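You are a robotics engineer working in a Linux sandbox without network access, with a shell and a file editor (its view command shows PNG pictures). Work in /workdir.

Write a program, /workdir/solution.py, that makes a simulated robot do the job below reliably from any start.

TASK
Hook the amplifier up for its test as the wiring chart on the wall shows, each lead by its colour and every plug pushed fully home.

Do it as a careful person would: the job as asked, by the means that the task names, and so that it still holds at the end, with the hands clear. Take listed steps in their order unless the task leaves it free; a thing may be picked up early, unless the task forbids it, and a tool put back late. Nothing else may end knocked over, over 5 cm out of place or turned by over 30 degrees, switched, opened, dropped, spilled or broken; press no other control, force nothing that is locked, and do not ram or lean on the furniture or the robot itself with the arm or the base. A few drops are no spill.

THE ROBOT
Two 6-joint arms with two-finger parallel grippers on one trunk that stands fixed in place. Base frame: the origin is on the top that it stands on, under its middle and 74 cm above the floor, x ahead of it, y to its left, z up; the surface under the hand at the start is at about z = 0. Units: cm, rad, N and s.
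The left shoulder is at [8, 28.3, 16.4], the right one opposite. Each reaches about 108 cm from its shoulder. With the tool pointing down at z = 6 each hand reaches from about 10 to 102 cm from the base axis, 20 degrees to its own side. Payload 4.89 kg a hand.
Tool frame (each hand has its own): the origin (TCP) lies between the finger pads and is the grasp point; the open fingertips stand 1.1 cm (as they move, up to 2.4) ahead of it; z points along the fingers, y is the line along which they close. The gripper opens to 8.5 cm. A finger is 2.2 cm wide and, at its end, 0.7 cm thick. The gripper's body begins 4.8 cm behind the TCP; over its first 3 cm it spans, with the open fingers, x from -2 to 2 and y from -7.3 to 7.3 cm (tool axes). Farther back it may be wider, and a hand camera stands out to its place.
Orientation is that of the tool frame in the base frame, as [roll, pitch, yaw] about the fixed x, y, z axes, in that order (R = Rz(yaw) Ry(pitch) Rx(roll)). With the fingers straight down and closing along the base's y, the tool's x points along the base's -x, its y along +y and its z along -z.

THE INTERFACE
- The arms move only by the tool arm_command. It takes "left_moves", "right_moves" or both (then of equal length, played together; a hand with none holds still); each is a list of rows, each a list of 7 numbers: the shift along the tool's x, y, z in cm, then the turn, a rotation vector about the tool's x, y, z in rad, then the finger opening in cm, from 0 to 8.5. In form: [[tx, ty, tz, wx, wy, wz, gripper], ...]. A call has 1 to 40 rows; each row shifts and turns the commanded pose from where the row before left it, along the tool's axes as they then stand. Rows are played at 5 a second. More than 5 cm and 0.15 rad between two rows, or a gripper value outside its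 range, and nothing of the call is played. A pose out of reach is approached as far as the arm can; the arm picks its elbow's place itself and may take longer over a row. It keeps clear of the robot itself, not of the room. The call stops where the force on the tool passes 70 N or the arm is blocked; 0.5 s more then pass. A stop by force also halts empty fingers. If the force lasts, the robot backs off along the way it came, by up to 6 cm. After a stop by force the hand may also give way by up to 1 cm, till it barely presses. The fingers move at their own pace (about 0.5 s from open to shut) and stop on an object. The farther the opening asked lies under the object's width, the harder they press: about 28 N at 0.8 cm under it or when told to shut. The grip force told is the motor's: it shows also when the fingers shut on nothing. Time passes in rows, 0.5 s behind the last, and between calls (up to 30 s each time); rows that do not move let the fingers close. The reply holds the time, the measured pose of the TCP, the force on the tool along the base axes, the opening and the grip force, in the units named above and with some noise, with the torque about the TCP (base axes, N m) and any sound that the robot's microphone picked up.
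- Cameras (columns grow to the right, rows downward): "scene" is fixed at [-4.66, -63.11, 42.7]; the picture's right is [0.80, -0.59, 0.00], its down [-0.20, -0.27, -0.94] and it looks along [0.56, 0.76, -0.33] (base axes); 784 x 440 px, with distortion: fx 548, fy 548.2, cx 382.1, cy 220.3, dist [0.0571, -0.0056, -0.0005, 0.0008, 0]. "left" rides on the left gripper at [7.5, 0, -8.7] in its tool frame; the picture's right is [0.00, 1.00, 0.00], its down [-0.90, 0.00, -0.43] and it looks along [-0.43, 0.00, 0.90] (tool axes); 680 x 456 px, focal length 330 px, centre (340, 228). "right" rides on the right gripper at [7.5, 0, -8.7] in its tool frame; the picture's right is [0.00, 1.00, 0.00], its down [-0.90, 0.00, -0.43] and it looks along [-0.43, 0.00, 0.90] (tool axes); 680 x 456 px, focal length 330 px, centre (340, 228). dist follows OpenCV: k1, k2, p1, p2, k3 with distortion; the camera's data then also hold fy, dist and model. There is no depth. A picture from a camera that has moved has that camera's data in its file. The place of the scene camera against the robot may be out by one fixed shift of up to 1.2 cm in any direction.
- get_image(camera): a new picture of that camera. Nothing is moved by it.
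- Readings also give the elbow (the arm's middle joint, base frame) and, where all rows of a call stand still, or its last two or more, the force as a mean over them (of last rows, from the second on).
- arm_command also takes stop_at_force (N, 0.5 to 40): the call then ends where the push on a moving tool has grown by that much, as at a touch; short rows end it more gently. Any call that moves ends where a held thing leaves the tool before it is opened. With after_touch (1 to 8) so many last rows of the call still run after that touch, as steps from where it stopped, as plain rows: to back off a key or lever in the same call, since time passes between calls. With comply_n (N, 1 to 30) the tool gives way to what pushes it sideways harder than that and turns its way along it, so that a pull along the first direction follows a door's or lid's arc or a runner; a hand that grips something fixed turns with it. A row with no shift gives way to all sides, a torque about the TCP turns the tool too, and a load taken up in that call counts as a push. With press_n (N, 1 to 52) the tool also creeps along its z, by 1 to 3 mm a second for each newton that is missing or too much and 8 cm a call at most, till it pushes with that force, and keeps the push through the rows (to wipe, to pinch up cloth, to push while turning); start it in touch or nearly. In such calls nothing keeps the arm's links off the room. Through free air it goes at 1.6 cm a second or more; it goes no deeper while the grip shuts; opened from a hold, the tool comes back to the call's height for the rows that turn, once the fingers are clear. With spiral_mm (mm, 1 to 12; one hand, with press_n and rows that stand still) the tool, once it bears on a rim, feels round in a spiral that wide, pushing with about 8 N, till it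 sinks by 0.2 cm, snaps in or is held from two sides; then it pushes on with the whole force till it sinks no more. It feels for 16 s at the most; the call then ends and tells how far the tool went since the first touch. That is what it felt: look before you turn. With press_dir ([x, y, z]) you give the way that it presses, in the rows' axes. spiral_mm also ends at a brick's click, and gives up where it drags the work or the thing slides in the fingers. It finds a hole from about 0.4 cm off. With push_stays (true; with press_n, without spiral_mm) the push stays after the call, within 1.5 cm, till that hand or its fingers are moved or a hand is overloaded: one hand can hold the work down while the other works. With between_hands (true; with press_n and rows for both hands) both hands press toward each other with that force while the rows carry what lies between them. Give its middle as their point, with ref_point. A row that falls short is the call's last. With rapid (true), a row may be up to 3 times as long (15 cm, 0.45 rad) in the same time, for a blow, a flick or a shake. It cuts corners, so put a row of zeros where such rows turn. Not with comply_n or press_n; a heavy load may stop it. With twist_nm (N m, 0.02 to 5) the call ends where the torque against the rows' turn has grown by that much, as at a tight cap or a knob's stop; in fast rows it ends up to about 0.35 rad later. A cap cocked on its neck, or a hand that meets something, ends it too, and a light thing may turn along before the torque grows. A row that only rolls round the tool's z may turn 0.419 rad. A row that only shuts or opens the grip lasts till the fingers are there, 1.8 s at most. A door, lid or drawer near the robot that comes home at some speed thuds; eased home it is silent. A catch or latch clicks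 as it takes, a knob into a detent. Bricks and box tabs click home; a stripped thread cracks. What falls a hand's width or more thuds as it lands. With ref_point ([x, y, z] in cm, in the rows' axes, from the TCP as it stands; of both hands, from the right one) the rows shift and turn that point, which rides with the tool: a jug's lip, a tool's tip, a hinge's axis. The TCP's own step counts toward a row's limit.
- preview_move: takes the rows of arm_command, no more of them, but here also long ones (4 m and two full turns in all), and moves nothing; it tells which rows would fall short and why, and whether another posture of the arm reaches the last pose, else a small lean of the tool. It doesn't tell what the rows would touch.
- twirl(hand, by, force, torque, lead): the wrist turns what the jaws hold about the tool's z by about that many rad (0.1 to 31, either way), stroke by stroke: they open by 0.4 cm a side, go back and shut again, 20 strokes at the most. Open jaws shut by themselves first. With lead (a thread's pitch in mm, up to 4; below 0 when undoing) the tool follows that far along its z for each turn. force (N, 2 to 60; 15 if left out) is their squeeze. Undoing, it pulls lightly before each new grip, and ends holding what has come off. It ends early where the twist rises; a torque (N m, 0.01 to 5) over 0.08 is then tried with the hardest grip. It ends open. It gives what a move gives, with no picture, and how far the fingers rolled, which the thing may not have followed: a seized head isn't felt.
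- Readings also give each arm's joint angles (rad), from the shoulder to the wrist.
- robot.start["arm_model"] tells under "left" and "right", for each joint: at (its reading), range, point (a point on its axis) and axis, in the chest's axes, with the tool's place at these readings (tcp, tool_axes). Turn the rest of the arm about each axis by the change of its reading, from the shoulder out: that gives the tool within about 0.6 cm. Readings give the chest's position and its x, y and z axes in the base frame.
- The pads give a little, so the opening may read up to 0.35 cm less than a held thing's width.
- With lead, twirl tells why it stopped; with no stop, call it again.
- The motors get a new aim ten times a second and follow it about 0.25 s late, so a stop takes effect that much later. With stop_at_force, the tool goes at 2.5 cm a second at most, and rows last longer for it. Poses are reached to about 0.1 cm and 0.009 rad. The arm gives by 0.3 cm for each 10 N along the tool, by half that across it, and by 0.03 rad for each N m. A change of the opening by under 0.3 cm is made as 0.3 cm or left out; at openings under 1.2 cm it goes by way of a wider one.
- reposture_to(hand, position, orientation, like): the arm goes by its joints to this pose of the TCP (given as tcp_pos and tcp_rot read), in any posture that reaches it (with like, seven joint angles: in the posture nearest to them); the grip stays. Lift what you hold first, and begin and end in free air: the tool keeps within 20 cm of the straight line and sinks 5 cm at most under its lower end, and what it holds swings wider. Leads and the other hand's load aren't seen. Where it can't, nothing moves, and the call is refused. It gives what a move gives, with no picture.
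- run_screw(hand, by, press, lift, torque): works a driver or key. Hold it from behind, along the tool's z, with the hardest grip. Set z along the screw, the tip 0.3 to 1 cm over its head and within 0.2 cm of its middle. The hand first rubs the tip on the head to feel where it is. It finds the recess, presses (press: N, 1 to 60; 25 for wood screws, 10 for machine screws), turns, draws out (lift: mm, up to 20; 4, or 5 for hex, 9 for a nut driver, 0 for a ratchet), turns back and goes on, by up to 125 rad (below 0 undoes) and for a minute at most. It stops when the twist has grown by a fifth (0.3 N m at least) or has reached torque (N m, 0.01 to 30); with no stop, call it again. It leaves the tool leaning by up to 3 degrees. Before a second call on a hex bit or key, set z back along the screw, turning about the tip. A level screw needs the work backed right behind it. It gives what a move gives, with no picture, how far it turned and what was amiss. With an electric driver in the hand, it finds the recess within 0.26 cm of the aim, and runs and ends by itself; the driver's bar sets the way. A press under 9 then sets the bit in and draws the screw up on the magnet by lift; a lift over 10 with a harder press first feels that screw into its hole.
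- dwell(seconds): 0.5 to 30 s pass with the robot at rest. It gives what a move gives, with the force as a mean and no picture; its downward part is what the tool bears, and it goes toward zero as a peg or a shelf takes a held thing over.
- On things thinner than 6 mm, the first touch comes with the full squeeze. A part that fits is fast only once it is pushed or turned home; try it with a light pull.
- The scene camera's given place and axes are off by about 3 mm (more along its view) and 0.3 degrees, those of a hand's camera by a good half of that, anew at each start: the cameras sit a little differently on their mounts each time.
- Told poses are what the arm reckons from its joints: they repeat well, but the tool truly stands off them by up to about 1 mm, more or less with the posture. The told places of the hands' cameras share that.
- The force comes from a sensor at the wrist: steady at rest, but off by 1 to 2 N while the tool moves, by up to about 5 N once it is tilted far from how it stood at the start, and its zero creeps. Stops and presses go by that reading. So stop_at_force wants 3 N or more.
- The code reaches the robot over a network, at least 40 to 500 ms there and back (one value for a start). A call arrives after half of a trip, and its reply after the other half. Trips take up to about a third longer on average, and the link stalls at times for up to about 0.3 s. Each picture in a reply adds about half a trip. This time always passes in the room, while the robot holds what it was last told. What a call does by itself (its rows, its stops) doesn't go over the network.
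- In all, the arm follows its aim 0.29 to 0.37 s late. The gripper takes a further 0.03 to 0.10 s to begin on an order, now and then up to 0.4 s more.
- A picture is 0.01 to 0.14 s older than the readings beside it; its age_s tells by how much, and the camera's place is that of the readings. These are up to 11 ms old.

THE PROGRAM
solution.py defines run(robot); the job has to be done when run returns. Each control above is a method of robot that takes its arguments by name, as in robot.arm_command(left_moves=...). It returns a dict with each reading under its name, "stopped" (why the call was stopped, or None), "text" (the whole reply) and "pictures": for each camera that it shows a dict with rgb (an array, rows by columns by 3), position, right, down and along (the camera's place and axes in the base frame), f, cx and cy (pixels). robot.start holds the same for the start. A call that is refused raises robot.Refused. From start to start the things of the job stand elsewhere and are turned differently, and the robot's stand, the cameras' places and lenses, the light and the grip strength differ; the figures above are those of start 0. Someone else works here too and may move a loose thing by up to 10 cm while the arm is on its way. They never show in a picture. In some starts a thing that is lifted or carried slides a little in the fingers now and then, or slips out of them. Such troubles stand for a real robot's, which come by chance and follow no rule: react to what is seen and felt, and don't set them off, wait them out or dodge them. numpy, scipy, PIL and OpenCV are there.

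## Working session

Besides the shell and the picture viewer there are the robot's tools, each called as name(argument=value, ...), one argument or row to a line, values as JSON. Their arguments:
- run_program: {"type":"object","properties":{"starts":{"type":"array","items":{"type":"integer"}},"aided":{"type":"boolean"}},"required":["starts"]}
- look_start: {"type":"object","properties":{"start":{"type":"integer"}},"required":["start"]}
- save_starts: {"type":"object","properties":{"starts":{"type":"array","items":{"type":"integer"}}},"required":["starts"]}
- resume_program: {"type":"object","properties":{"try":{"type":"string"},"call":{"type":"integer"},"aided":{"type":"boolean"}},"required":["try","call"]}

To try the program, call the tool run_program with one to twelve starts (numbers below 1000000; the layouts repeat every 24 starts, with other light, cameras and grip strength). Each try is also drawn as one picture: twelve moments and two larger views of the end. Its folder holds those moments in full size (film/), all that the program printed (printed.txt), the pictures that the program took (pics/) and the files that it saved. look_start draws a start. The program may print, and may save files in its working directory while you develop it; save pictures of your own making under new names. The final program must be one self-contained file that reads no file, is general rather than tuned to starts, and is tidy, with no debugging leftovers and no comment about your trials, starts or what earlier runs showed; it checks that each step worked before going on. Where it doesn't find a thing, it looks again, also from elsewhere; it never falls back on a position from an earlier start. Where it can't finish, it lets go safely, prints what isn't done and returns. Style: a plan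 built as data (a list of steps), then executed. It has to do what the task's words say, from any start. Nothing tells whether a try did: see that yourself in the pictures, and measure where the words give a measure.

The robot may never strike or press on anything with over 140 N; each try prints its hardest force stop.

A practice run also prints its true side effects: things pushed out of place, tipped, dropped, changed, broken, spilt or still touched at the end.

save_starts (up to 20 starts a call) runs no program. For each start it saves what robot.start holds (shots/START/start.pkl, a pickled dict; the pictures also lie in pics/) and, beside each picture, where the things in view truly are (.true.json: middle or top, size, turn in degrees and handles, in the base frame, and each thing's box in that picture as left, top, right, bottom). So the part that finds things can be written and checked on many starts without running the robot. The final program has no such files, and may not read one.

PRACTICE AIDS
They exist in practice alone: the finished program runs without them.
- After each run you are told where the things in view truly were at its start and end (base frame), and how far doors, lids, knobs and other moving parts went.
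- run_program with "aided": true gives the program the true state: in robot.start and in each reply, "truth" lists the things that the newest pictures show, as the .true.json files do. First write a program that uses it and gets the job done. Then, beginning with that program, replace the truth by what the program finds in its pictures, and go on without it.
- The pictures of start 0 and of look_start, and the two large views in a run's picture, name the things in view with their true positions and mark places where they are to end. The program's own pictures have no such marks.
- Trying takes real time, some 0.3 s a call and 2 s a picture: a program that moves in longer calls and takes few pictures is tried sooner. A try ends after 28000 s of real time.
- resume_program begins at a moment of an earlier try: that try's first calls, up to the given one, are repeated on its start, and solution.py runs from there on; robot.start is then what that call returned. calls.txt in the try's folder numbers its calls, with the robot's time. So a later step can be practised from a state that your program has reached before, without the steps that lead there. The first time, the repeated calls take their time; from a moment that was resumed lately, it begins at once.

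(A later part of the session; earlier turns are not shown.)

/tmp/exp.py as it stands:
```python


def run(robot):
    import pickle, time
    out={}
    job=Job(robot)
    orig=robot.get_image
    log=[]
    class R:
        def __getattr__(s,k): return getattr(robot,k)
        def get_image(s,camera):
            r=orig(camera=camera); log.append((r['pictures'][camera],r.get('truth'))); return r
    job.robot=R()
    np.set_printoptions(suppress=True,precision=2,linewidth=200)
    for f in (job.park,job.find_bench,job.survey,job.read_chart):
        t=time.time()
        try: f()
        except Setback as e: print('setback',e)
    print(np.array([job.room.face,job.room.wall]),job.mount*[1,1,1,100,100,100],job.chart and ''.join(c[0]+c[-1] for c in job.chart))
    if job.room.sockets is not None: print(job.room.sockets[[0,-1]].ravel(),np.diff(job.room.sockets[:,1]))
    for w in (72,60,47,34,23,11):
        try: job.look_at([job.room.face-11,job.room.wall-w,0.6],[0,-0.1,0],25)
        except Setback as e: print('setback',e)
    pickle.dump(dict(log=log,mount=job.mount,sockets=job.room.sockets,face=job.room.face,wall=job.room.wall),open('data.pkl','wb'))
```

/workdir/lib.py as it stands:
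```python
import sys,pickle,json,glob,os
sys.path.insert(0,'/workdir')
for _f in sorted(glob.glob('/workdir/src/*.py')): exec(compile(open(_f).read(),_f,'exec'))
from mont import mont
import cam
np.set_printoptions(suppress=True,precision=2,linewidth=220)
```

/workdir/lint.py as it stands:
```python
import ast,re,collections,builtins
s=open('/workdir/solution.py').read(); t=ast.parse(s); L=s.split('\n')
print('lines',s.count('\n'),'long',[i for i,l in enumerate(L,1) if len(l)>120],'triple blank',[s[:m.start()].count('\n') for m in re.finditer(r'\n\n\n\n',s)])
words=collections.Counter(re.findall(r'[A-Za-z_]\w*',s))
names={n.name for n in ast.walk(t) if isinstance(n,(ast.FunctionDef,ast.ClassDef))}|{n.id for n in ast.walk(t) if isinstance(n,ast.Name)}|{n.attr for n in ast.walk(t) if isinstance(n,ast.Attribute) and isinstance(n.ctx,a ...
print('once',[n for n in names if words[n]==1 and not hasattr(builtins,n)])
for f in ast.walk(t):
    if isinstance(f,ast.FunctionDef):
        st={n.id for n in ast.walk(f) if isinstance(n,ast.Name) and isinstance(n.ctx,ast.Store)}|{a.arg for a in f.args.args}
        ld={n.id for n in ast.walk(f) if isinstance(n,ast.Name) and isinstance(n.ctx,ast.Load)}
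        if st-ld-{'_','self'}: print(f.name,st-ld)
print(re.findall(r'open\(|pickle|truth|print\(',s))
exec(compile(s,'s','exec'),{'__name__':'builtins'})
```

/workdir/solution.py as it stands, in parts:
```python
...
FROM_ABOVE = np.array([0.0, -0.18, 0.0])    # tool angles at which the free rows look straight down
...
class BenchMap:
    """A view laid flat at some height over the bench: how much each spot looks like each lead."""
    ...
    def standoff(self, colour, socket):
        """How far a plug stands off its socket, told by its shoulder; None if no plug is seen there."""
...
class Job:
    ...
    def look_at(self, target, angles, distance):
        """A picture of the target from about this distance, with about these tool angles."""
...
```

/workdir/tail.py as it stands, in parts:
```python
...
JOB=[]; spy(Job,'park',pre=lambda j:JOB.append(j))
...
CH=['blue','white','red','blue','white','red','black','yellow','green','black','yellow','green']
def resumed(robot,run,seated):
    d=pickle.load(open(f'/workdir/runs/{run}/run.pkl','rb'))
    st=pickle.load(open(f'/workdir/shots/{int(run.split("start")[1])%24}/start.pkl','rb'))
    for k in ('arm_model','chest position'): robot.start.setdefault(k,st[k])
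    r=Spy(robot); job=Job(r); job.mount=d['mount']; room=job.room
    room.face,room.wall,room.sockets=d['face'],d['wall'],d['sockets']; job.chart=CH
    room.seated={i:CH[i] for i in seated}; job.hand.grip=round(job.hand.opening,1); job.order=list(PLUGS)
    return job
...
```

```bash
cd /workdir; grep -n -v -E "arm_command" runs/039_start293/calls.txt | tail -22; ls runs/039_start293 runs/039_start293/film; cat ends.py; cat mk.sh; cat res.py; cat exp.py
```

```text
528:528 1032.6 s preview_move
529:529 1032.8 s preview_move
534:534 1044.8 s preview_move
549:549 1072.9 s preview_move
551:551 1084.8 s get_image
552:552 1085.7 s preview_move
553:553 1085.8 s preview_move
558:558 1097.7 s preview_move
573:573 1125.0 s preview_move
575:575 1146.9 s get_image
576:576 1147.1 s preview_move
578:578 1154.6 s get_image
579:579 1154.9 s preview_move
581:581 1161.6 s get_image
582:582 1161.9 s preview_move
584:584 1169.6 s get_image
585:585 1169.9 s preview_move
587:587 1178.1 s get_image
588:588 1178.4 s preview_move
626:626 1241.4 s preview_move
655:655 1278.1 s preview_move
684:684 1315.8 s preview_move
runs/039_start293:
calls.txt
film
film.png
pics
printed.txt
solution.py

runs/039_start293/film:
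00_0s.png
01_39s.png
02_79s.png
03_130s.png
04_186s.png
05_271s.png
06_447s.png
07_631s.png
08_829s.png
09_974s.png
10_1147s.png
11_1331s.png
# usage: ends.py BATCH -> one strip per try: each socket cut from the last inspection pictures, laid flat at the sockets' height
exec(open("/workdir/lib.py").read())
OFF=np.array([0,8.4,13.4,20.2,25.0,29.8,34.6,39.4,44.2,51.6,60.6,70.0])
rows=[]
for r in sorted(glob.glob(f'runs/{sys.argv[1]}_start*')):
    lay=int(r.split('start')[1])%24
    ref=[p for p in glob.glob('runs/0[123]*_start*/run.pkl') if int(p.split('start')[1].split('/')[0])%24==lay and p[5:8] in ('018','021','022','027','033','035')]
    S=pickle.load(open(sorted(ref)[-1],'rb'))['sockets']
    views=[]
    for j in sorted(glob.glob(r+'/pics/*_left.json'),key=lambda p:int(os.path.basename(p).split('_')[0]))[-12:]:
        p=json.load(open(j)); p['rgb']=cv2.imread(j[:-4]+'png')[:,:,::-1]; views.append(View(p,np.zeros(6)))
    cells=[]
    for s in S:
        ok=[v for v in views[::-1] if abs(v.eye[1]-s[1])<12 and v.sees(s[None]).all()] or views[::-1]
        v=ok[0]
        im=v.colours(plane(s[0]+np.arange(1.2,-4.6,-0.045),s[1]+np.arange(2.3,-2.3,-0.045),s[2]))[:,:,::-1]
        cells.append(np.clip(im*100/np.median(v.rgb[:200]),0,255).astype(np.uint8))
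    row=np.ascontiguousarray(np.hstack(cells)); cv2.putText(row,r[-3:],(2,120),0,0.5,(0,255,255),1); rows.append(row)
cv2.imwrite('v/t.png',np.vstack(rows))
cat /workdir/src/*.py /workdir/${1:-dev.py} > /workdir/solution.py && cd /tmp && python -c "import ast;ast.parse(open('/workdir/solution.py').read())"

CH=['blue','white','red','blue','white','red','black','yellow','green','black','yellow','green']
def resumed(robot,run,seated):
    d=pickle.load(open(f'/workdir/runs/{run}/run.pkl','rb'))
    st=pickle.load(open(f'/workdir/shots/{int(run.split("start")[1])%24}/start.pkl','rb'))
    for k in ('arm_model','chest position'): robot.start.setdefault(k,st[k])
    r=Spy(robot); job=Job(r); job.mount=d['mount']; room=job.room
    room.face,room.wall,room.sockets=d['face'],d['wall'],d['sockets']; job.chart=CH
    room.seated={i:CH[i] for i in seated}; job.hand.grip=round(job.hand.opening,1); job.order=list(PLUGS)
    return job
def run(robot):
    job=resumed(robot,'036_start284',range(12)); JOB.append(job); job.home=set(range(12)); job.doubtful={9,5}
    job.execute([('press',9),('press',5),('withdraw',)]); print(job.home,job.doubtful,job.depths,job.hand.snaps)
```

```bash
cd /workdir; ls runs/*/run.pkl | awk -F'start' '{split($2,a,"/"); if (a[1]%24==5) print $0}'; cat dev.py | head -60
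```

```text
runs/011_start5/run.pkl
runs/021_start29/run.pkl
runs/027_start101/run.pkl
runs/033_start149/run.pkl
runs/035_start173/run.pkl


# ---- dev harness
import pickle, time, functools, re, traceback
np.set_printoptions(suppress=True,precision=2,linewidth=200)
LOG=open('log.txt','w'); SHORT=[]
def log(*a): print(*a,file=LOG,flush=True)
class Spy:
    def __init__(s,robot): s.r=robot; s.n=0; s.pics=[]; s.truth=None; s.t=0
    def __getattr__(s,k):
        v=getattr(s.r,k)
        if not callable(v) or k=='Refused': return v
        def f(**kw):
            t=time.time(); r=v(**kw); s.n+=1
            if 'truth' in r: s.truth=r['truth']
            if k=='get_image': s.pics.append((s.n,r['pictures'][kw['camera']],r.get('truth'))); log(f'  [{s.n}] pic')
            elif k=='preview_move':
                if 'short' in r['text']: log(f'  [{s.n}] preview',r['text'][:160])
            else:
                s.t=r['time']; o={a:b for a,b in kw.items() if 'moves' not in a and a!='press_dir'}
                extra=[l for l in r['text'].split('\n') if re.match('heard|the left tool went|left_mean',l)]
                log(f"  [{s.n}] t={r['time']:.0f} ({time.time()-t:.0f}) n={len(kw.get('left_moves',[]))}",o or '',np.array(r['left_tcp_pos']),'F',r['left_force'],'o',r['left_opening'],(r['stopped'] or '')[:90],*extra)
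            return r
        return f
def spy(cls,name,pre=None,post=None):
    g=getattr(cls,name)
    @functools.wraps(g)
    def f(self,*a,**k):
        if pre: pre(self,*a)
        try: r=g(self,*a,**k)
        except Setback as e:
            log('!!',name,e); raise
        if post: post(self,r,*a)
        return r
    setattr(cls,name,f)
def pl(p): return f'{p.colour}({p.front[0]:.1f},{p.front[1]:.1f},{np.degrees(p.heading):.0f};{p.score:.2f})'
spy(Job,'scan',post=lambda j,r,*a:log('loose',' '.join(pl(p) for p in j.loose if p.bench is r)))
spy(Job,'connect',pre=lambda j,c:log(f'== connect {c} after call {j.robot.n}'))
spy(Job,'clear_way',pre=lambda j,c:log(f'== clear_way {c} after call {j.robot.n}'))
def hd(h): return f'{pl(h.plug)} cost {h.cost:.1f} clut {h.plug.bench.clutter(h.plug.surroundings,h.plug.points(-1.85),h.plug.heading,2.4,3.7):.2f} ang {np.degrees(h.take[3:]).round()} at {h.take[:2].round(1)} to {h.leave[:2].round(1)}'
spy(Job,'insert',pre=lambda j,h,s:log('take insert',s,f'[{j.robot.n}]',hd(h[0])))
spy(Job,'move_aside',pre=lambda j,h:log('take','drag' if h[0].front is None else 'aside',f'[{j.robot.n}]',hd(h[0])))
spy(Job,'press',pre=lambda j,s:s in j.home-j.doubtful or s not in j.room.seated or log('note press',s))
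spy(Job,'unplug',pre=lambda j,s:log('note UNPLUG',s,j.robot.n))
spy(Job,'shed',pre=lambda j,s:log('note SHED',j.robot.n))
spy(Job,'choose_order',post=lambda j,r:log('note order',j.order))
spy(Job,'survey',post=lambda j,r:log('survey',j.room.wall,j.room.sockets[[0,-1]].ravel(),j.mount))
_nudge=Hand.nudge; PROF=[]
def nudge(self,*a,**k):
    r=_nudge(self,*a,**k); PROF.append((self.pose[0],self.force,'snap' in r['text'],self.pose[4])); return r
Hand.nudge=nudge
def _en(j,h): PROF.clear()
spy(Job,'enter',pre=_en)
def _pu(j,r,home,*a):
    log('prof',list(j.room.seated.values())[-1],' '.join(f'{x-home[0]:.2f}:{-f[0]:.0f}'+'*'*s+f':{f[1]:.0f},{f[2]:.0f}' for x,f,s,t in PROF),'tilt %.2f %.2f'%(PROF[0][3],max(p[3] for p in PROF)-min(p[3] for p in PROF))); PROF.clear()
spy(Job,'push',post=_pu)

spy(Job,'inspect',post=lambda j,r:log('note inspect missing',[i for i in range(12) if i not in j.home-j.doubtful]))
spy(BenchMap,'standoff',post=lambda b,r,c,s:log('gap',c,r))
spy(Job,'fish_out',pre=lambda j,c,p=None:log('note FISH',c,j.robot.n,pl(p) if p else ''))
```

```bash
cd /workdir; cat > exp.py <<'EOF'

def run(robot):
    job=resumed(robot,'035_start173',range(12)); JOB.append(job); job.home=set(range(12)); job.mount=np.zeros(6)
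    room=job.room
    for aim in (3,):
        bench = BenchMap(job.look_at(room.sockets[aim] - [3, 0, 0], FROM_ABOVE, 24), room, room.sockets[aim][2])
        for s in range(1,6): print(s, bench.standoff(CH[s], room.sockets[s]))
    job.look_at(room.sockets[3] - [3, 0, 0], np.array([0,0.3,0.]), 22)
EOF
cat dev.py res.py exp.py > tail.py; sh mk.sh tail.py; tail -12 solution.py
```

```text
    r=Spy(robot); job=Job(r); job.mount=d['mount']; room=job.room
    room.face,room.wall,room.sockets=d['face'],d['wall'],d['sockets']; job.chart=CH
    room.seated={i:CH[i] for i in seated}; job.hand.grip=round(job.hand.opening,1); job.order=list(PLUGS)
    return job

def run(robot):
    job=resumed(robot,'035_start173',range(12)); JOB.append(job); job.home=set(range(12)); job.mount=np.zeros(6)
    room=job.room
    for aim in (3,):
        bench = BenchMap(job.look_at(room.sockets[aim] - [3, 0, 0], FROM_ABOVE, 24), room, room.sockets[aim][2])
        for s in range(1,6): print(s, bench.standoff(CH[s], room.sockets[s]))
    job.look_at(room.sockets[3] - [3, 0, 0], np.array([0,0.3,0.]), 22)
```

resume_program(
  try="039_start293",
  call=685,
)

```text
start 293: the program ran to its end; ended at 1344 s after 6 calls; force stops 0; side effects: none; picture: runs/040_start293/film.png
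truly, at the start (base frame, cm): blue patch lead middle [24.6, 37.1, 0.3]; blue plug middle [36.3, 39.9, 0.8], turned 96.0 degrees; blue plug middle [36.7, 35.2, 0.8], turned 92.0 degrees; white patch lead middle [24.4, 44.1, 0.4]; white plug middle [36.0, 49.3, 0.6], turned 107.0 degrees; white plug middle [34.7, 43.7, 0.6], turned 103.0 degrees; red patch lead middle [21.8, 3.9, 0.3]; red plug middle [32.8, 6.9, 0.6], turned 93.0 degrees; red plug middle [33.1, 2.1, 0.6], turned 93.0 degrees; black patch lead middle [23.4, 18.8, 0.3]; black plug middle [34.5, 20.2, 0.6], turned 85.0 degrees; black plug middle [34.1, 15.4, 0.6], turned 84.0 degrees; yellow patch lead middle [15.4, -8.7, 0.4]; yellow plug middle [26.4, -11.1, 0.6], turned 67.0 degrees; yellow plug middle [24.7, -15.8, 0.6], turned 64.0 degrees; green patch lead middle [23.2, -5.3, 0.3]
truly, at the end (base frame, cm): blue patch lead middle [33.7, 37.0, 3.2]; blue plug middle [42.0, 47.7, 4.0], turned 90.0 degrees; blue plug middle [42.0, 27.5, 4.0], turned 90.0 degrees; white patch lead middle [30.7, 31.1, 1.9]; white plug middle [41.2, 39.3, 4.0], turned 90.0 degrees; white plug middle [41.2, 22.7, 4.0], turned 90.0 degrees; red patch lead middle [30.6, 25.2, 2.3]; red plug middle [41.2, 34.3, 4.0], turned 90.0 degrees; red plug middle [41.2, 17.9, 4.0], turned 90.0 degrees; black patch lead middle [30.8, 5.0, 1.8]; black plug middle [41.0, 13.1, 4.0], turned 90.0 degrees; black plug middle [41.0, -3.9, 4.0], turned 90.0 degrees; yellow patch lead middle [31.2, -2.2, 2.1]; yellow plug middle [41.2, 8.3, 4.0], turned 90.0 degrees; yellow plug middle [41.2, -12.9, 4.0], turned 90.0 degrees; green patch lead middle [32.3, -9.2, 1.8]
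1 -0.36000000000000004
2 -0.2400000000000001
3 None
4 -0.16000000000000014
5 -0.36000000000000004
```

```bash
cd /workdir; cp old/final_039.py solution.py; cmp solution.py old/final_039.py && echo restored; python lint.py
```

```text
restored
lines 1460 long [] triple blank []
once ['run']
['print(', 'print(', 'print(', 'print(']
```

run_program(
  starts=[300,301,302,303,304,305,306,307,308,309,310,311],
)

```text
start 300: the program ran to its end; ended at 1190 s after 607 calls; force stops 0; side effects: none; picture: runs/041_start300/film.png
truly, at the start (base frame, cm): blue patch lead middle [24.4, 21.5, 0.3]; blue plug middle [32.9, 28.9, 0.8], turned 111.0 degrees; blue plug middle [36.9, 25.3, 0.8], turned 118.0 degrees; white patch lead middle [25.2, 46.9, 0.3]; white plug middle [36.5, 48.9, 0.6], turned 88.0 degrees; white plug middle [36.3, 44.1, 0.6], turned 88.0 degrees; red patch lead middle [18.3, 12.6, 0.3]; red plug middle [29.3, 10.7, 0.6], turned 70.0 degrees; red plug middle [28.1, 6.4, 0.6], turned 68.0 degrees; black patch lead middle [22.0, 18.1, 0.6]; black plug middle [34.0, 19.8, 0.7], turned 89.0 degrees; black plug middle [31.8, 14.8, 0.6], turned 90.0 degrees; yellow patch lead middle [23.9, -21.1, 0.3]; yellow plug middle [32.7, -13.8, 0.6], turned 117.0 degrees; yellow plug middle [34.9, -18.1, 0.6], turned 117.0 degrees; green patch lead middle [23.1, -10.0, 0.3]
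truly, at the end (base frame, cm): blue patch lead middle [31.0, 37.6, 2.3]; blue plug middle [42.0, 47.7, 4.0], turned 90.0 degrees; blue plug middle [42.0, 27.5, 4.0], turned 90.0 degrees; white patch lead middle [30.6, 31.2, 2.0]; white plug middle [41.2, 39.3, 4.0], turned 90.0 degrees; white plug middle [41.2, 22.7, 4.0], turned 90.0 degrees; red patch lead middle [30.8, 25.2, 2.1]; red plug middle [41.2, 34.3, 4.0], turned 90.0 degrees; red plug middle [41.2, 17.9, 4.0], turned 90.0 degrees; black patch lead middle [32.8, 8.6, 2.8]; black plug middle [41.0, 13.1, 4.0], turned 90.0 degrees; black plug middle [41.0, -3.9, 4.0], turned 90.0 degrees; yellow patch lead middle [31.8, -3.7, 2.2]; yellow plug middle [41.2, 8.3, 4.0], turned 91.0 degrees; yellow plug middle [41.2, -12.9, 4.0], turned 90.0 degrees; green patch lead middle [32.3, -8.5, 2.5]
All six leads are connected and every plug is home.

start 301: the program ran to its end; ended at 1463 s after 644 calls; force stops 0; side effects: none; picture: runs/041_start301/film.png
truly, at the start (base frame, cm): blue patch lead middle [23.8, 41.5, 0.3]; blue plug middle [34.9, 46.5, 0.8], turned 103.0 degrees; blue plug middle [36.0, 41.8, 0.8], turned 103.0 degrees; white patch lead middle [25.3, 54.0, 0.3]; white plug middle [36.2, 57.5, 0.6], turned 96.0 degrees; white plug middle [36.6, 52.7, 0.6], turned 96.0 degrees; red patch lead middle [18.5, 20.2, 0.3]; red plug middle [29.3, 23.8, 0.6], turned 97.0 degrees; red plug middle [29.9, 19.0, 0.6], turned 97.0 degrees; black patch lead middle [25.5, 27.4, 0.3]; black plug middle [35.2, 31.2, 0.6], turned 113.0 degrees; black plug middle [37.1, 26.9, 0.6], turned 113.0 degrees; yellow patch lead middle [16.8, -3.1, 0.3]; yellow plug middle [28.2,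 -2.4, 0.6], turned 81.0 degrees; yellow plug middle [27.5, -7.1, 0.6], turned 81.0 degrees; green patch lead middle [18.6, 5.0, 0.3]
truly, at the end (base frame, cm): black patch lead middle [31.6, 17.6, 2.3]; black plug middle [41.0, 6.1, 4.0], turned 89.0 degrees; yellow patch lead middle [31.2, 7.9, 2.0]; yellow plug middle [41.2, -2.9, 4.0], turned 90.0 degrees; green patch lead middle [32.2, 0.8, 1.9]; green plug middle [42.0, 13.5, 4.0], turned 90.0 degrees; green plug middle [42.0, -12.3, 4.0], turned 90.0 degrees; supply leaflet middle [60.0, -62.5, 22.1], turned -90.0 degrees
All six leads are connected and every plug is home.

start 302: the program ran to its end; ended at 1123 s after 562 calls; force stops 0; side effects: none; picture: runs/041_start302/film.png
truly, at the start (base frame, cm): blue patch lead middle [26.1, 37.3, 0.3]; blue plug middle [38.1, 34.8, 0.8], turned 67.0 degrees; blue plug middle [36.2, 30.4, 0.8], turned 67.0 degrees; white patch lead middle [30.2, 50.5, 1.8]; white plug middle [40.0, 49.0, 0.6], turned 64.0 degrees; white plug middle [37.9, 44.5, 0.6], turned 64.0 degrees; red patch lead middle [27.0, 5.0, 0.3]; red plug middle [38.3, 6.8, 0.6], turned 87.0 degrees; red plug middle [38.0, 2.0, 0.6], turned 87.0 degrees; black patch lead middle [25.3, 22.7, 0.3]; black plug middle [36.3, 20.5, 0.6], turned 66.0 degrees; black plug middle [34.3, 16.1, 0.6], turned 66.0 degrees; yellow patch lead middle [29.9, -15.3, 0.3]; yellow plug middle [41.3, -15.2, 0.6], turned 78.0 degrees; yellow plug middle [40.3, -19.9, 0.6], turned 78.0 degrees; green patch lead middle [27.3, -6.4, 0.3]
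truly, at the end (base frame, cm): blue patch lead middle [36.2, 37.6, 3.5]; blue plug middle [47.0, 47.7, 4.0], turned 90.0 degrees; blue plug middle [47.0, 27.5, 4.0], turned 90.0 degrees; white patch lead middle [37.3, 31.0, 2.7]; white plug middle [46.2, 39.3, 4.0], turned 90.0 degrees; white plug middle [46.2, 22.7, 4.0], turned 89.0 degrees; red patch lead middle [35.9, 24.6, 2.0]; red plug middle [46.2, 34.3, 4.0], turned 90.0 degrees; red plug middle [46.2, 17.9, 4.0], turned 90.0 degrees; black patch lead middle [35.7, 5.0, 2.0]; black plug middle [46.0, 13.1, 4.0], turned 90.0 degrees; black plug middle [46.0, -3.9, 4.0], turned 90.0 degrees; yellow patch lead middle [36.2, -2.4, 2.1]; yellow plug middle [46.2, 8.3, 4.0], turned 91.0 degrees; yellow plug middle [46.2, -12.9, 4.0], turned 90.0 degrees; green patch lead middle [37.2, -9.1, 2.1]
All six leads are connected and every plug is home.

start 303: the program ran to its end; ended at 1211 s after 617 calls; force stops 0; side effects: none; picture: runs/041_start303/film.png
truly, at the start (base frame, cm): blue patch lead middle [24.0, 29.2, 0.3]; blue plug middle [35.9, 32.0, 0.8], turned 92.0 degrees; blue plug middle [36.0, 27.2, 0.8], turned 92.0 degrees; white patch lead middle [25.3, 43.9, 0.3]; white plug middle [35.1, 49.6, 0.6], turned 108.0 degrees; white plug middle [36.6, 45.1, 0.6], turned 108.0 degrees; red patch lead middle [23.4, 11.9, 0.4]; red plug middle [34.2, 13.6, 0.6], turned 86.0 degrees; red plug middle [34.8, 9.1, 0.6], turned 86.0 degrees; black patch lead middle [26.7, 18.9, 0.4]; black plug middle [37.5, 22.0, 0.6], turned 94.0 degrees; black plug middle [37.8, 17.3, 0.6], turned 94.0 degrees; yellow patch lead middle [23.2, -24.2, 0.3]; yellow plug middle [31.1, -15.9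, 0.6], turned 124.0 degrees; yellow plug middle [33.8, -19.9, 0.6], turned 124.0 degrees; green patch lead middle [19.9, -7.0, 0.3]
truly, at the end (base frame, cm): black patch lead middle [32.5, 8.4, 3.0]; black plug middle [41.0, 13.1, 4.0], turned 90.0 degrees; black plug middle [41.0, -3.9, 4.0], turned 90.0 degrees; yellow patch lead middle [31.2, -2.2, 2.0]; yellow plug middle [41.2, 8.3, 4.0], turned 91.0 degrees; yellow plug middle [41.2, -12.9, 4.0], turned 90.0 degrees; green patch lead middle [32.1, -9.2, 2.3]; green plug middle [42.0, 3.5, 4.0], turned 90.0 degrees; green plug middle [42.0, -22.3, 4.0], turned 90.0 degrees; supply leaflet middle [60.0, -72.5, 22.1], turned -90.0 degrees
connect black - something is in the fingers' way
connect black - something is in the fingers' way
All six leads are connected and every plug is home.

start 304: the program ran to its end; ended at 1376 s after 599 calls; force stops 0; side effects: none; picture: runs/041_start304/film.png
truly, at the start (base frame, cm): blue patch lead middle [22.0, 34.9, 0.3]; blue plug middle [35.3, 35.2, 0.8], turned 85.0 degrees; blue plug middle [32.2, 30.6, 0.8], turned 82.0 degrees; white patch lead middle [24.5, 49.6, 0.3]; white plug middle [35.5, 52.3, 0.6], turned 91.0 degrees; white plug middle [35.6, 47.5, 0.6], turned 91.0 degrees; red patch lead middle [27.7, 15.4, 0.4]; red plug middle [38.3, 16.2, 0.6], turned 78.0 degrees; red plug middle [39.1, 10.9, 0.6], turned 78.0 degrees; black patch lead middle [27.9, 23.6, 0.3]; black plug middle [40.5, 25.2, 0.6], turned 89.0 degrees; black plug middle [36.9, 20.6, 0.6], turned 93.0 degrees; yellow patch lead middle [16.0, -3.0, 0.4]; yellow plug middle [27.3, -0.8, 0.6], turned 89.0 degrees; yellow plug middle [27.1, -5.8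, 0.6], turned 88.0 degrees; green patch lead middle [25.3, 1.8, 0.3]
truly, at the end (base frame, cm): blue patch lead middle [36.2, 41.6, 2.1]; blue plug middle [47.0, 52.7, 4.0], turned 90.0 degrees; blue plug middle [47.0, 32.5, 4.0], turned 90.0 degrees; white patch lead middle [36.1, 37.9, 1.9]; white plug middle [46.2, 44.3, 4.0], turned 90.0 degrees; white plug middle [46.2, 27.7, 4.0], turned 90.0 degrees; red patch lead middle [35.8, 30.0, 2.1]; red plug middle [46.2, 39.3, 4.0], turned 91.0 degrees; red plug middle [46.2, 22.9, 4.0], turned 90.0 degrees; black patch lead middle [37.5, 13.4, 2.6]; black plug middle [46.0, 18.1, 4.0], turned 89.0 degrees; black plug middle [46.0, 1.1, 4.0], turned 90.0 degrees; yellow patch lead middle [36.2, 2.8, 2.1]; yellow plug middle [46.2, 13.3, 4.0], turned 90.0 degrees; yellow plug middle [46.2, -7.9, 4.0], turned 90.0 degrees; green patch lead middle [37.3, -4.3, 1.9]
All six leads are connected and every plug is home.

start 305: the program ran to its end; ended at 1190 s after 615 calls; force stops 0; side effects: none; picture: runs/041_start305/film.png
truly, at the start (base frame, cm): blue patch lead middle [22.6, 33.5, 0.3]; blue plug middle [33.6, 38.9, 0.8], turned 105.0 degrees; blue plug middle [34.8, 34.2, 0.8], turned 105.0 degrees; white patch lead middle [24.5, 43.5, 0.3]; white plug middle [35.0, 48.1, 0.6], turned 101.0 degrees; white plug middle [35.9, 43.4, 0.6], turned 101.0 degrees; red patch lead middle [25.0, 7.0, 0.3]; red plug middle [34.8, 12.9, 0.6], turned 109.0 degrees; red plug middle [36.4, 8.3, 0.6], turned 109.0 degrees; black patch lead middle [29.6, 19.6, 0.3]; black plug middle [40.4, 22.6, 0.6], turned 93.0 degrees; black plug middle [40.6, 17.8, 0.6], turned 93.0 degrees; yellow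 patch lead middle [29.9, -7.3, 0.3]; yellow plug middle [41.0, -9.6, 0.6], turned 67.0 degrees; yellow plug middle [39.1, -14.0, 0.6], turned 66.0 degrees; green patch lead middle [24.3, -2.8, 0.4]
truly, at the end (base frame, cm): white patch lead middle [35.6, 36.0, 1.9]; red patch lead middle [35.6, 30.5, 2.0]; black patch lead middle [36.0, 11.1, 1.9]; black plug middle [46.0, 1.1, 4.0], turned 90.0 degrees; yellow patch lead middle [36.9, 0.7, 2.3]; yellow plug middle [46.2, -7.9, 4.0], turned 90.0 degrees; green patch lead middle [37.3, -3.7, 2.2]; green plug middle [47.0, -17.3, 4.0], turned 90.0 degrees; supply leaflet middle [65.0, -67.5, 22.1], turned -90.0 degrees
All six leads are connected and every plug is home.

start 306: the program ran to its end; ended at 1290 s after 610 calls; force stops 0; side effects: none; picture: runs/041_start306/film.png
truly, at the start (base frame, cm): blue patch lead middle [29.0, 38.3, 0.3]; blue plug middle [40.7, 41.8, 0.8], turned 96.0 degrees; blue plug middle [41.1, 37.1, 0.8], turned 96.0 degrees; white patch lead middle [22.5, 49.4, 0.3]; white plug middle [33.9, 48.4, 0.6], turned 73.0 degrees; white plug middle [32.5, 43.8, 0.6], turned 73.0 degrees; red patch lead middle [26.6, 17.2, 0.3]; red plug middle [38.0, 17.8, 0.6], turned 81.0 degrees; red plug middle [37.3, 13.1, 0.6], turned 81.0 degrees; black patch lead middle [23.8, 29.1, 0.3]; black plug middle [35.0, 29.6, 0.6], turned 80.0 degrees; black plug middle [34.2, 24.8, 0.6], turned 80.0 degrees; yellow patch lead middle [30.8, -16.3, 0.3]; yellow plug middle [42.0, -13.8, 0.6], turned 90.0 degrees; yellow plug middle [42.0, -18.6, 0.6], turned 90.0 degrees; green patch lead middle [21.2, -0.6, 0.3]
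truly, at the end (base frame, cm): blue patch lead middle [36.0, 42.5, 2.1]; black patch lead middle [37.6, 13.3, 2.6]; black plug middle [46.0, 1.1, 4.0], turned 90.0 degrees; yellow patch lead middle [36.2, 2.5, 2.0]; yellow plug middle [46.2, -7.9, 4.0], turned 90.0 degrees; green patch lead middle [37.3, -4.2, 1.9]; green plug middle [47.0, -17.3, 4.0], turned 90.0 degrees; supply leaflet middle [65.0, -67.5, 22.1], turned -90.0 degrees
All six leads are connected and every plug is home.

start 307: the program ran to its end; ended at 1166 s after 558 calls; force stops 0; side effects: none; picture: runs/041_start307/film.png
truly, at the start (base frame, cm): blue patch lead middle [27.0, 31.4, 0.6]; blue plug middle [33.4, 40.6, 0.8], turned 126.0 degrees; blue plug middle [39.3, 36.9, 0.7], turned 122.0 degrees; white patch lead middle [25.4, 50.7, 0.3]; white plug middle [36.7, 52.2, 0.6], turned 85.0 degrees; white plug middle [36.3, 47.4, 0.6], turned 85.0 degrees; red patch lead middle [27.4, 7.6, 0.3]; red plug middle [37.6, 12.7, 0.6], turned 104.0 degrees; red plug middle [38.8, 8.1, 0.6], turned 104.0 degrees; black patch lead middle [26.8, 28.5, 0.3]; black plug middle [37.5, 24.7, 0.6], turned 57.0 degrees; black plug middle [34.6, 20.7, 0.6], turned 58.0 degrees; yellow patch lead middle [30.6, -15.1, 0.3]; yellow plug middle [40.9, -10.2, 0.6], turned 103.0 degrees; yellow plug middle [42.0, -14.9, 0.6], turned 103.0 degrees; green patch lead middle [26.1, -4.6, 0.3]
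truly, at the end (base frame, cm): blue patch lead middle [36.0, 42.5, 2.0]; blue plug middle [47.0, 52.7, 4.0], turned 90.0 degrees; blue plug middle [47.0, 32.5, 4.0], turned 90.0 degrees; white patch lead middle [35.7, 36.2, 1.9]; white plug middle [46.2, 44.3, 4.0], turned 90.0 degrees; white plug middle [46.2, 27.7, 4.0], turned 90.0 degrees; red patch lead middle [35.6, 30.6, 2.2]; red plug middle [46.2, 39.3, 4.0], turned 90.0 degrees; red plug middle [46.2, 22.9, 4.0], turned 90.0 degrees; black patch lead middle [35.7, 10.0, 1.9]; black plug middle [46.0, 18.1, 4.0], turned 90.0 degrees; black plug middle [46.0, 1.1, 4.0], turned 90.0 degrees; yellow patch lead middle [36.2, 2.5, 2.1]; yellow plug middle [46.2, 13.3, 4.0], turned 90.0 degrees; yellow plug middle [46.2, -7.9, 4.0], turned 90.0 degrees; green patch lead middle [37.2, -4.2, 2.1]
All six leads are connected and every plug is home.

start 308: the program ran to its end; ended at 1468 s after 709 calls; force stops 0; side effects: none; picture: runs/041_start308/film.png
truly, at the start (base frame, cm): blue patch lead middle [23.2, 31.0, 0.5]; blue plug middle [36.3, 34.3, 0.7], turned 94.0 degrees; blue plug middle [33.9, 29.3, 0.7], turned 97.0 degrees; white patch lead middle [25.7, 40.3, 0.3]; white plug middle [36.9, 42.3, 0.6], turned 88.0 degrees; white plug middle [36.7, 37.5, 0.6], turned 88.0 degrees; red patch lead middle [17.8, 8.9, 0.3]; red plug middle [28.9, 11.8, 0.6], turned 93.0 degrees; red plug middle [29.1, 7.1, 0.6], turned 93.0 degrees; black patch lead middle [21.4, 22.7, 0.3]; black plug middle [30.8, 25.5, 0.6], turned 88.0 degrees; black plug middle [33.7, 21.3, 0.6], turned 94.0 degrees; yellow patch lead middle [21.4, -20.6, 0.3]; yellow plug middle [32.0, -16.3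, 0.6], turned 100.0 degrees; yellow plug middle [32.8, -21.0, 0.6], turned 100.0 degrees; green patch lead middle [19.7, -1.7, 0.3]
truly, at the end (base frame, cm): blue patch lead middle [31.1, 37.4, 2.1]; blue plug middle [42.0, 47.7, 4.0], turned 90.0 degrees; blue plug middle [42.0, 27.5, 4.0], turned 90.0 degrees; white patch lead middle [30.7, 31.1, 1.9]; white plug middle [41.2, 39.3, 4.0], turned 90.0 degrees; white plug middle [41.2, 22.7, 4.0], turned 90.0 degrees; red patch lead middle [30.6, 26.2, 2.1]; red plug middle [41.2, 34.3, 4.0], turned 90.0 degrees; red plug middle [41.2, 17.9, 3.9], turned 90.0 degrees; black patch lead middle [30.8, 5.3, 1.9]; black plug middle [41.0, 13.1, 4.0], turned 90.0 degrees; black plug middle [41.0, -3.9, 4.0], turned 90.0 degrees; yellow patch lead middle [31.2, -2.5, 2.2]; yellow plug middle [41.2, 8.3, 4.0], turned 90.0 degrees; yellow plug middle [41.2, -12.9, 4.0], turned 90.0 degrees; green patch lead middle [32.3, -9.2, 1.9]
All six leads are connected and every plug is home.

start 309: the program ran to its end; ended at 1489 s after 698 calls; force stops 0; side effects: none; picture: runs/041_start309/film.png
truly, at the start (base frame, cm): blue patch lead middle [25.8, 31.1, 0.5]; blue plug middle [38.7, 33.2, 0.8], turned 93.0 degrees; blue plug middle [36.7, 28.5, 0.7], turned 90.0 degrees; white patch lead middle [26.6, 34.8, 0.4]; white plug middle [33.9, 43.5, 0.6], turned 126.0 degrees; white plug middle [36.8, 39.8, 0.6], turned 127.0 degrees; red patch lead middle [29.6, 1.6, 0.3]; red plug middle [39.4, 7.5, 0.6], turned 112.0 degrees; red plug middle [40.9, 2.9, 0.6], turned 108.0 degrees; black patch lead middle [23.8, 23.4, 0.3]; black plug middle [34.8, 24.6, 0.6], turned 84.0 degrees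; black plug middle [34.5, 19.8, 0.6], turned 81.0 degrees; yellow patch lead middle [26.4, -21.7, 0.3]; yellow plug middle [36.3, -15.9, 0.6], turned 108.0 degrees; yellow plug middle [37.8, -20.4, 0.6], turned 108.0 degrees; green patch lead middle [19.9, -1.3, 0.4]
truly, at the end (base frame, cm): blue patch lead middle [36.6, 36.5, 2.1]; blue plug middle [47.0, 47.7, 4.0], turned 90.0 degrees; blue plug middle [47.0, 27.5, 4.0], turned 90.0 degrees; white patch lead middle [37.0, 31.1, 1.9]; white plug middle [46.2, 39.3, 4.0], turned 90.0 degrees; white plug middle [46.2, 22.7, 4.0], turned 89.0 degrees; red patch lead middle [35.6, 25.6, 2.1]; red plug middle [46.2, 34.3, 4.0], turned 90.0 degrees; red plug middle [46.2, 17.9, 4.1], turned 90.0 degrees; black patch lead middle [35.7, 4.9, 1.9]; black plug middle [46.0, 13.1, 4.0], turned 90.0 degrees; black plug middle [46.0, -3.9, 4.0], turned 90.0 degrees; yellow patch lead middle [36.8, -3.9, 2.3]; yellow plug middle [46.2, 8.3, 4.0], turned 90.0 degrees; yellow plug middle [46.2, -12.9, 4.0], turned 90.0 degrees; green patch lead middle [37.3, -8.5, 2.4]
connect blue - the lead could not be carried there
All six leads are connected and every plug is home.

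start 310: the program ran to its end; ended at 1175 s after 577 calls; force stops 0; side effects: none; picture: runs/041_start310/film.png
truly, at the start (base frame, cm): blue patch lead middle [24.7, 35.2, 0.3]; blue plug middle [35.9, 40.1, 0.8], turned 102.0 degrees; blue plug middle [36.9, 35.5, 0.8], turned 102.0 degrees; white patch lead middle [21.3, 55.3, 0.3]; white plug middle [32.9, 54.1, 0.6], turned 64.0 degrees; white plug middle [30.8, 49.8, 0.6], turned 64.0 degrees; red patch lead middle [20.6, 13.3, 0.5]; red plug middle [32.0, 14.7, 0.6], turned 92.0 degrees; red plug middle [31.3, 10.7, 0.6], turned 85.0 degrees; black patch lead middle [22.2, 17.2, 0.3]; black plug middle [29.8, 24.8, 0.6], turned 121.0 degrees; black plug middle [33.2, 20.9, 0.6], turned 119.0 degrees; yellow patch lead middle [22.5, -4.0, 0.5]; yellow plug middle [32.9, -8.5, 0.6], turned 59.0 degrees; yellow plug middle [30.4, -12.2, 0.6], turned 56.0 degrees; green patch lead middle [22.1, -1.4, 0.4]
truly, at the end (base frame, cm): black patch lead middle [30.7, 9.8, 2.0]; black plug middle [41.0, 1.1, 4.0], turned 90.0 degrees; yellow patch lead middle [31.7, 2.4, 2.9]; yellow plug middle [41.2, -7.9, 4.0], turned -90.0 degrees; green patch lead middle [32.4, -3.8, 2.0]; green plug middle [42.0, -17.3, 4.0], turned 90.0 degrees; supply leaflet middle [60.0, -67.5, 22.1], turned -90.0 degrees
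All six leads are connected and every plug is home.

start 311: the program ran to its end; ended at 1471 s after 667 calls; force stops 0; side effects: none; picture: runs/041_start311/film.png
truly, at the start (base frame, cm): blue patch lead middle [22.9, 35.0, 0.4]; blue plug middle [35.2, 40.1, 0.8], turned 104.0 degrees; blue plug middle [34.4, 32.9, 0.8], turned 95.0 degrees; white patch lead middle [23.6, 52.5, 0.3]; white plug middle [34.7, 49.9, 0.6], turned 65.0 degrees; white plug middle [32.7, 45.6, 0.6], turned 65.0 degrees; red patch lead middle [30.8, 7.3, 0.4]; red plug middle [40.6, 13.1, 0.6], turned 109.0 degrees; red plug middle [42.2, 8.5, 0.6], turned 107.0 degrees; black patch lead middle [24.9, 26.7, 0.3]; black plug middle [36.0, 25.5, 0.6], turned 71.0 degrees; black plug middle [34.5, 20.8, 0.6], turned 70.0 degrees; yellow patch lead middle [31.7, -17.0, 0.3]; yellow plug middle [43.0, -14.9, 0.6], turned 88.0 degrees; yellow plug middle [42.8, -19.7, 0.6], turned 88.0 degrees; green patch lead middle [26.5, 5.1, 0.3]
truly, at the end (base frame, cm): blue patch lead middle [36.0, 42.5, 2.1]; blue plug middle [47.0, 52.7, 4.0], turned 90.0 degrees; blue plug middle [47.0, 32.5, 4.0], turned 90.0 degrees; white patch lead middle [35.7, 36.0, 1.9]; white plug middle [46.2, 44.3, 4.0], turned 90.0 degrees; white plug middle [46.2, 27.7, 4.0], turned 90.0 degrees; red patch lead middle [35.6, 30.6, 2.1]; red plug middle [46.2, 39.3, 4.0], turned 90.0 degrees; red plug middle [46.2, 22.9, 4.0], turned 90.0 degrees; black patch lead middle [35.7, 9.7, 2.0]; black plug middle [46.0, 1.1, 4.0], turned 90.0 degrees; yellow patch lead middle [36.2, 2.7, 2.2]; yellow plug middle [46.2, -7.9, 4.0], turned 90.0 degrees; green patch lead middle [37.3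, -4.2, 1.9]; green plug middle [47.0, -17.3, 4.0], turned 90.0 degrees; supply leaflet middle [65.0, -67.5, 22.1], turned -90.0 degrees
All six leads are connected and every plug is home.
```

```bash
cd /workdir; cmp solution.py old/final_039.py && echo same; python ends.py 041; for r in runs/041_start*; do n=$(grep -n get_image $r/calls.txt | tail -1 | cut -d: -f1); echo $r presses-after-inspection $(( $(tail -n +$n $r/calls.txt | grep -c preview_move) - 1 )); cmp $r/solution.py solution.py; cat $r/printed.txt; echo; done
```

```text
same
runs/041_start300 presses-after-inspection 2
All six leads are connected and every plug is home.

runs/041_start301 presses-after-inspection 2
All six leads are connected and every plug is home.

runs/041_start302 presses-after-inspection 2
All six leads are connected and every plug is home.

runs/041_start303 presses-after-inspection 2
connect black - something is in the fingers' way
connect black - something is in the fingers' way
All six leads are connected and every plug is home.

runs/041_start304 presses-after-inspection 3
All six leads are connected and every plug is home.

runs/041_start305 presses-after-inspection 2
All six leads are connected and every plug is home.

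runs/041_start306 presses-after-inspection 3
All six leads are connected and every plug is home.

runs/041_start307 presses-after-inspection 2
All six leads are connected and every plug is home.

runs/041_start308 presses-after-inspection 2
All six leads are connected and every plug is home.

runs/041_start309 presses-after-inspection 3
connect blue - the lead could not be carried there
All six leads are connected and every plug is home.

runs/041_start310 presses-after-inspection 2
All six leads are connected and every plug is home.

runs/041_start311 presses-after-inspection 3
All six leads are connected and every plug is home.
```

View /workdir/v/t.png

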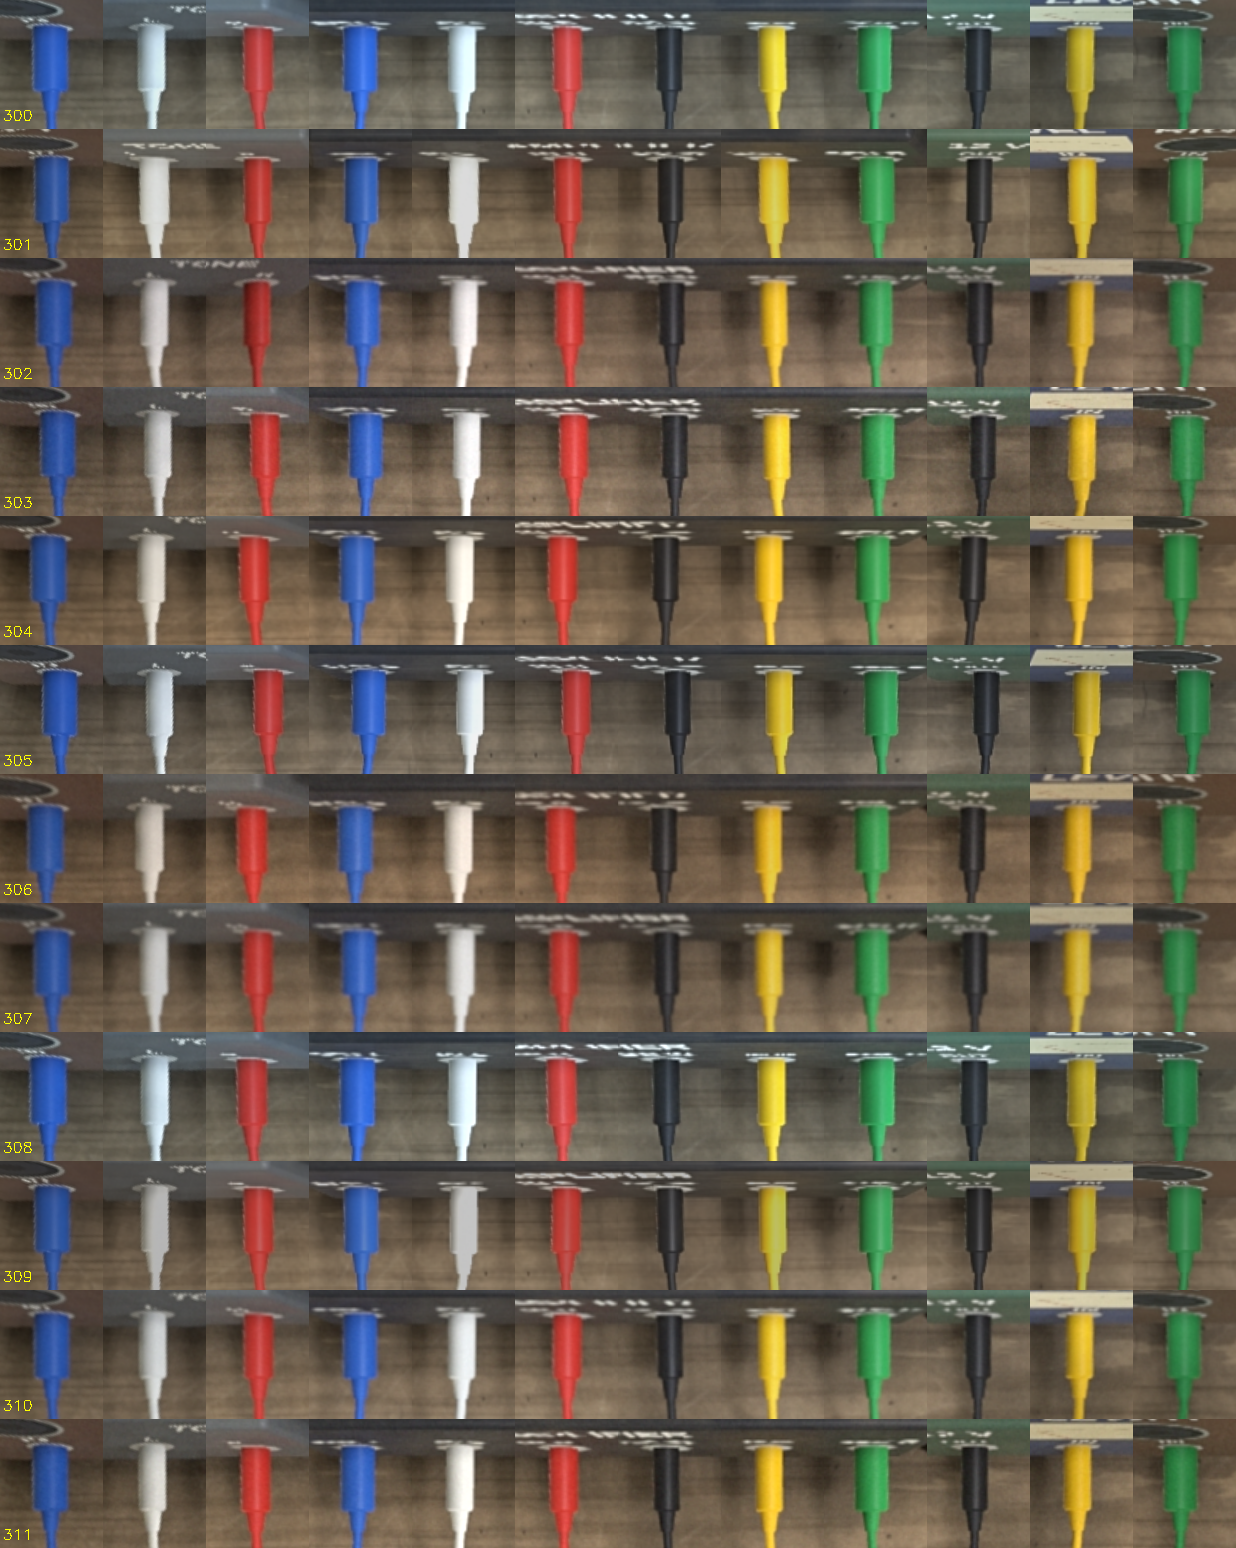

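View /workdir/runs/041_start310/film.png

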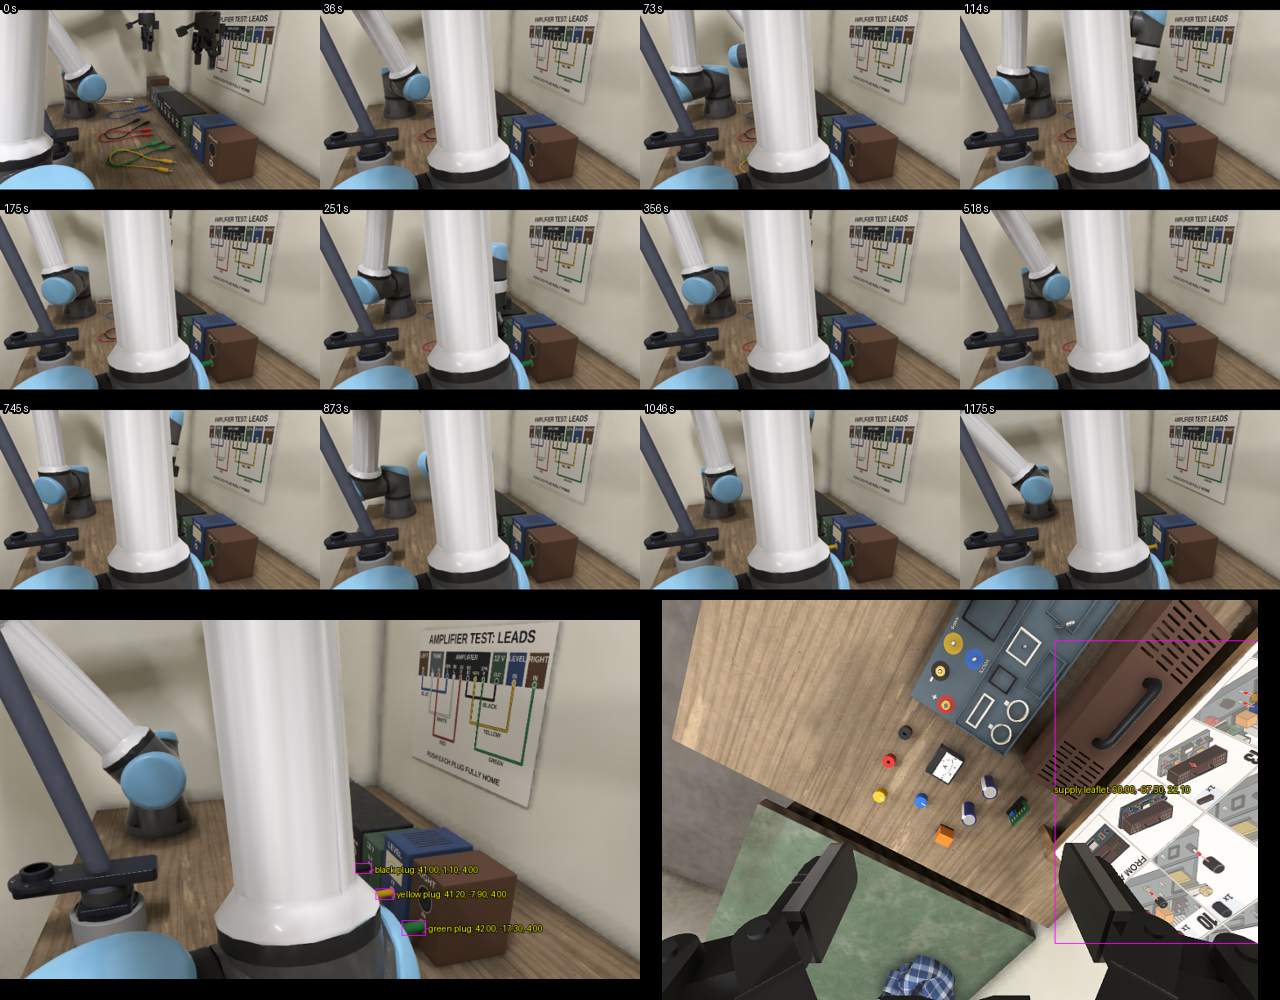

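```bash
cd /workdir; for r in runs/039_start* runs/041_start*; do echo "$r: $(grep -v 'All six' $r/printed.txt | sort | uniq -c | tr '\n' ';')"; done; grep -n -E "open\(|pickle|import os|truth" solution.py; python lint.py
```

```text
runs/039_start288: 
runs/039_start289: 
runs/039_start290: 
runs/039_start291: 
runs/039_start292: 
runs/039_start293:       2 connect blue - the lead could not be carried there;
runs/039_start294: 
runs/039_start295:       2 connect white - the fingers did not take a clean hold;      3 connect white - the plug is out of reach;
runs/039_start296: 
runs/039_start297:       1 connect red - the lead slipped out of the fingers;
runs/039_start298: 
runs/039_start299: 
runs/041_start300: 
runs/041_start301: 
runs/041_start302: 
runs/041_start303:       2 connect black - something is in the fingers' way;
runs/041_start304: 
runs/041_start305: 
runs/041_start306: 
runs/041_start307: 
runs/041_start308: 
runs/041_start309:       1 connect blue - the lead could not be carried there;
runs/041_start310: 
runs/041_start311: 
lines 1460 long [] triple blank []
once ['run']
['print(', 'print(', 'print(', 'print(']
```

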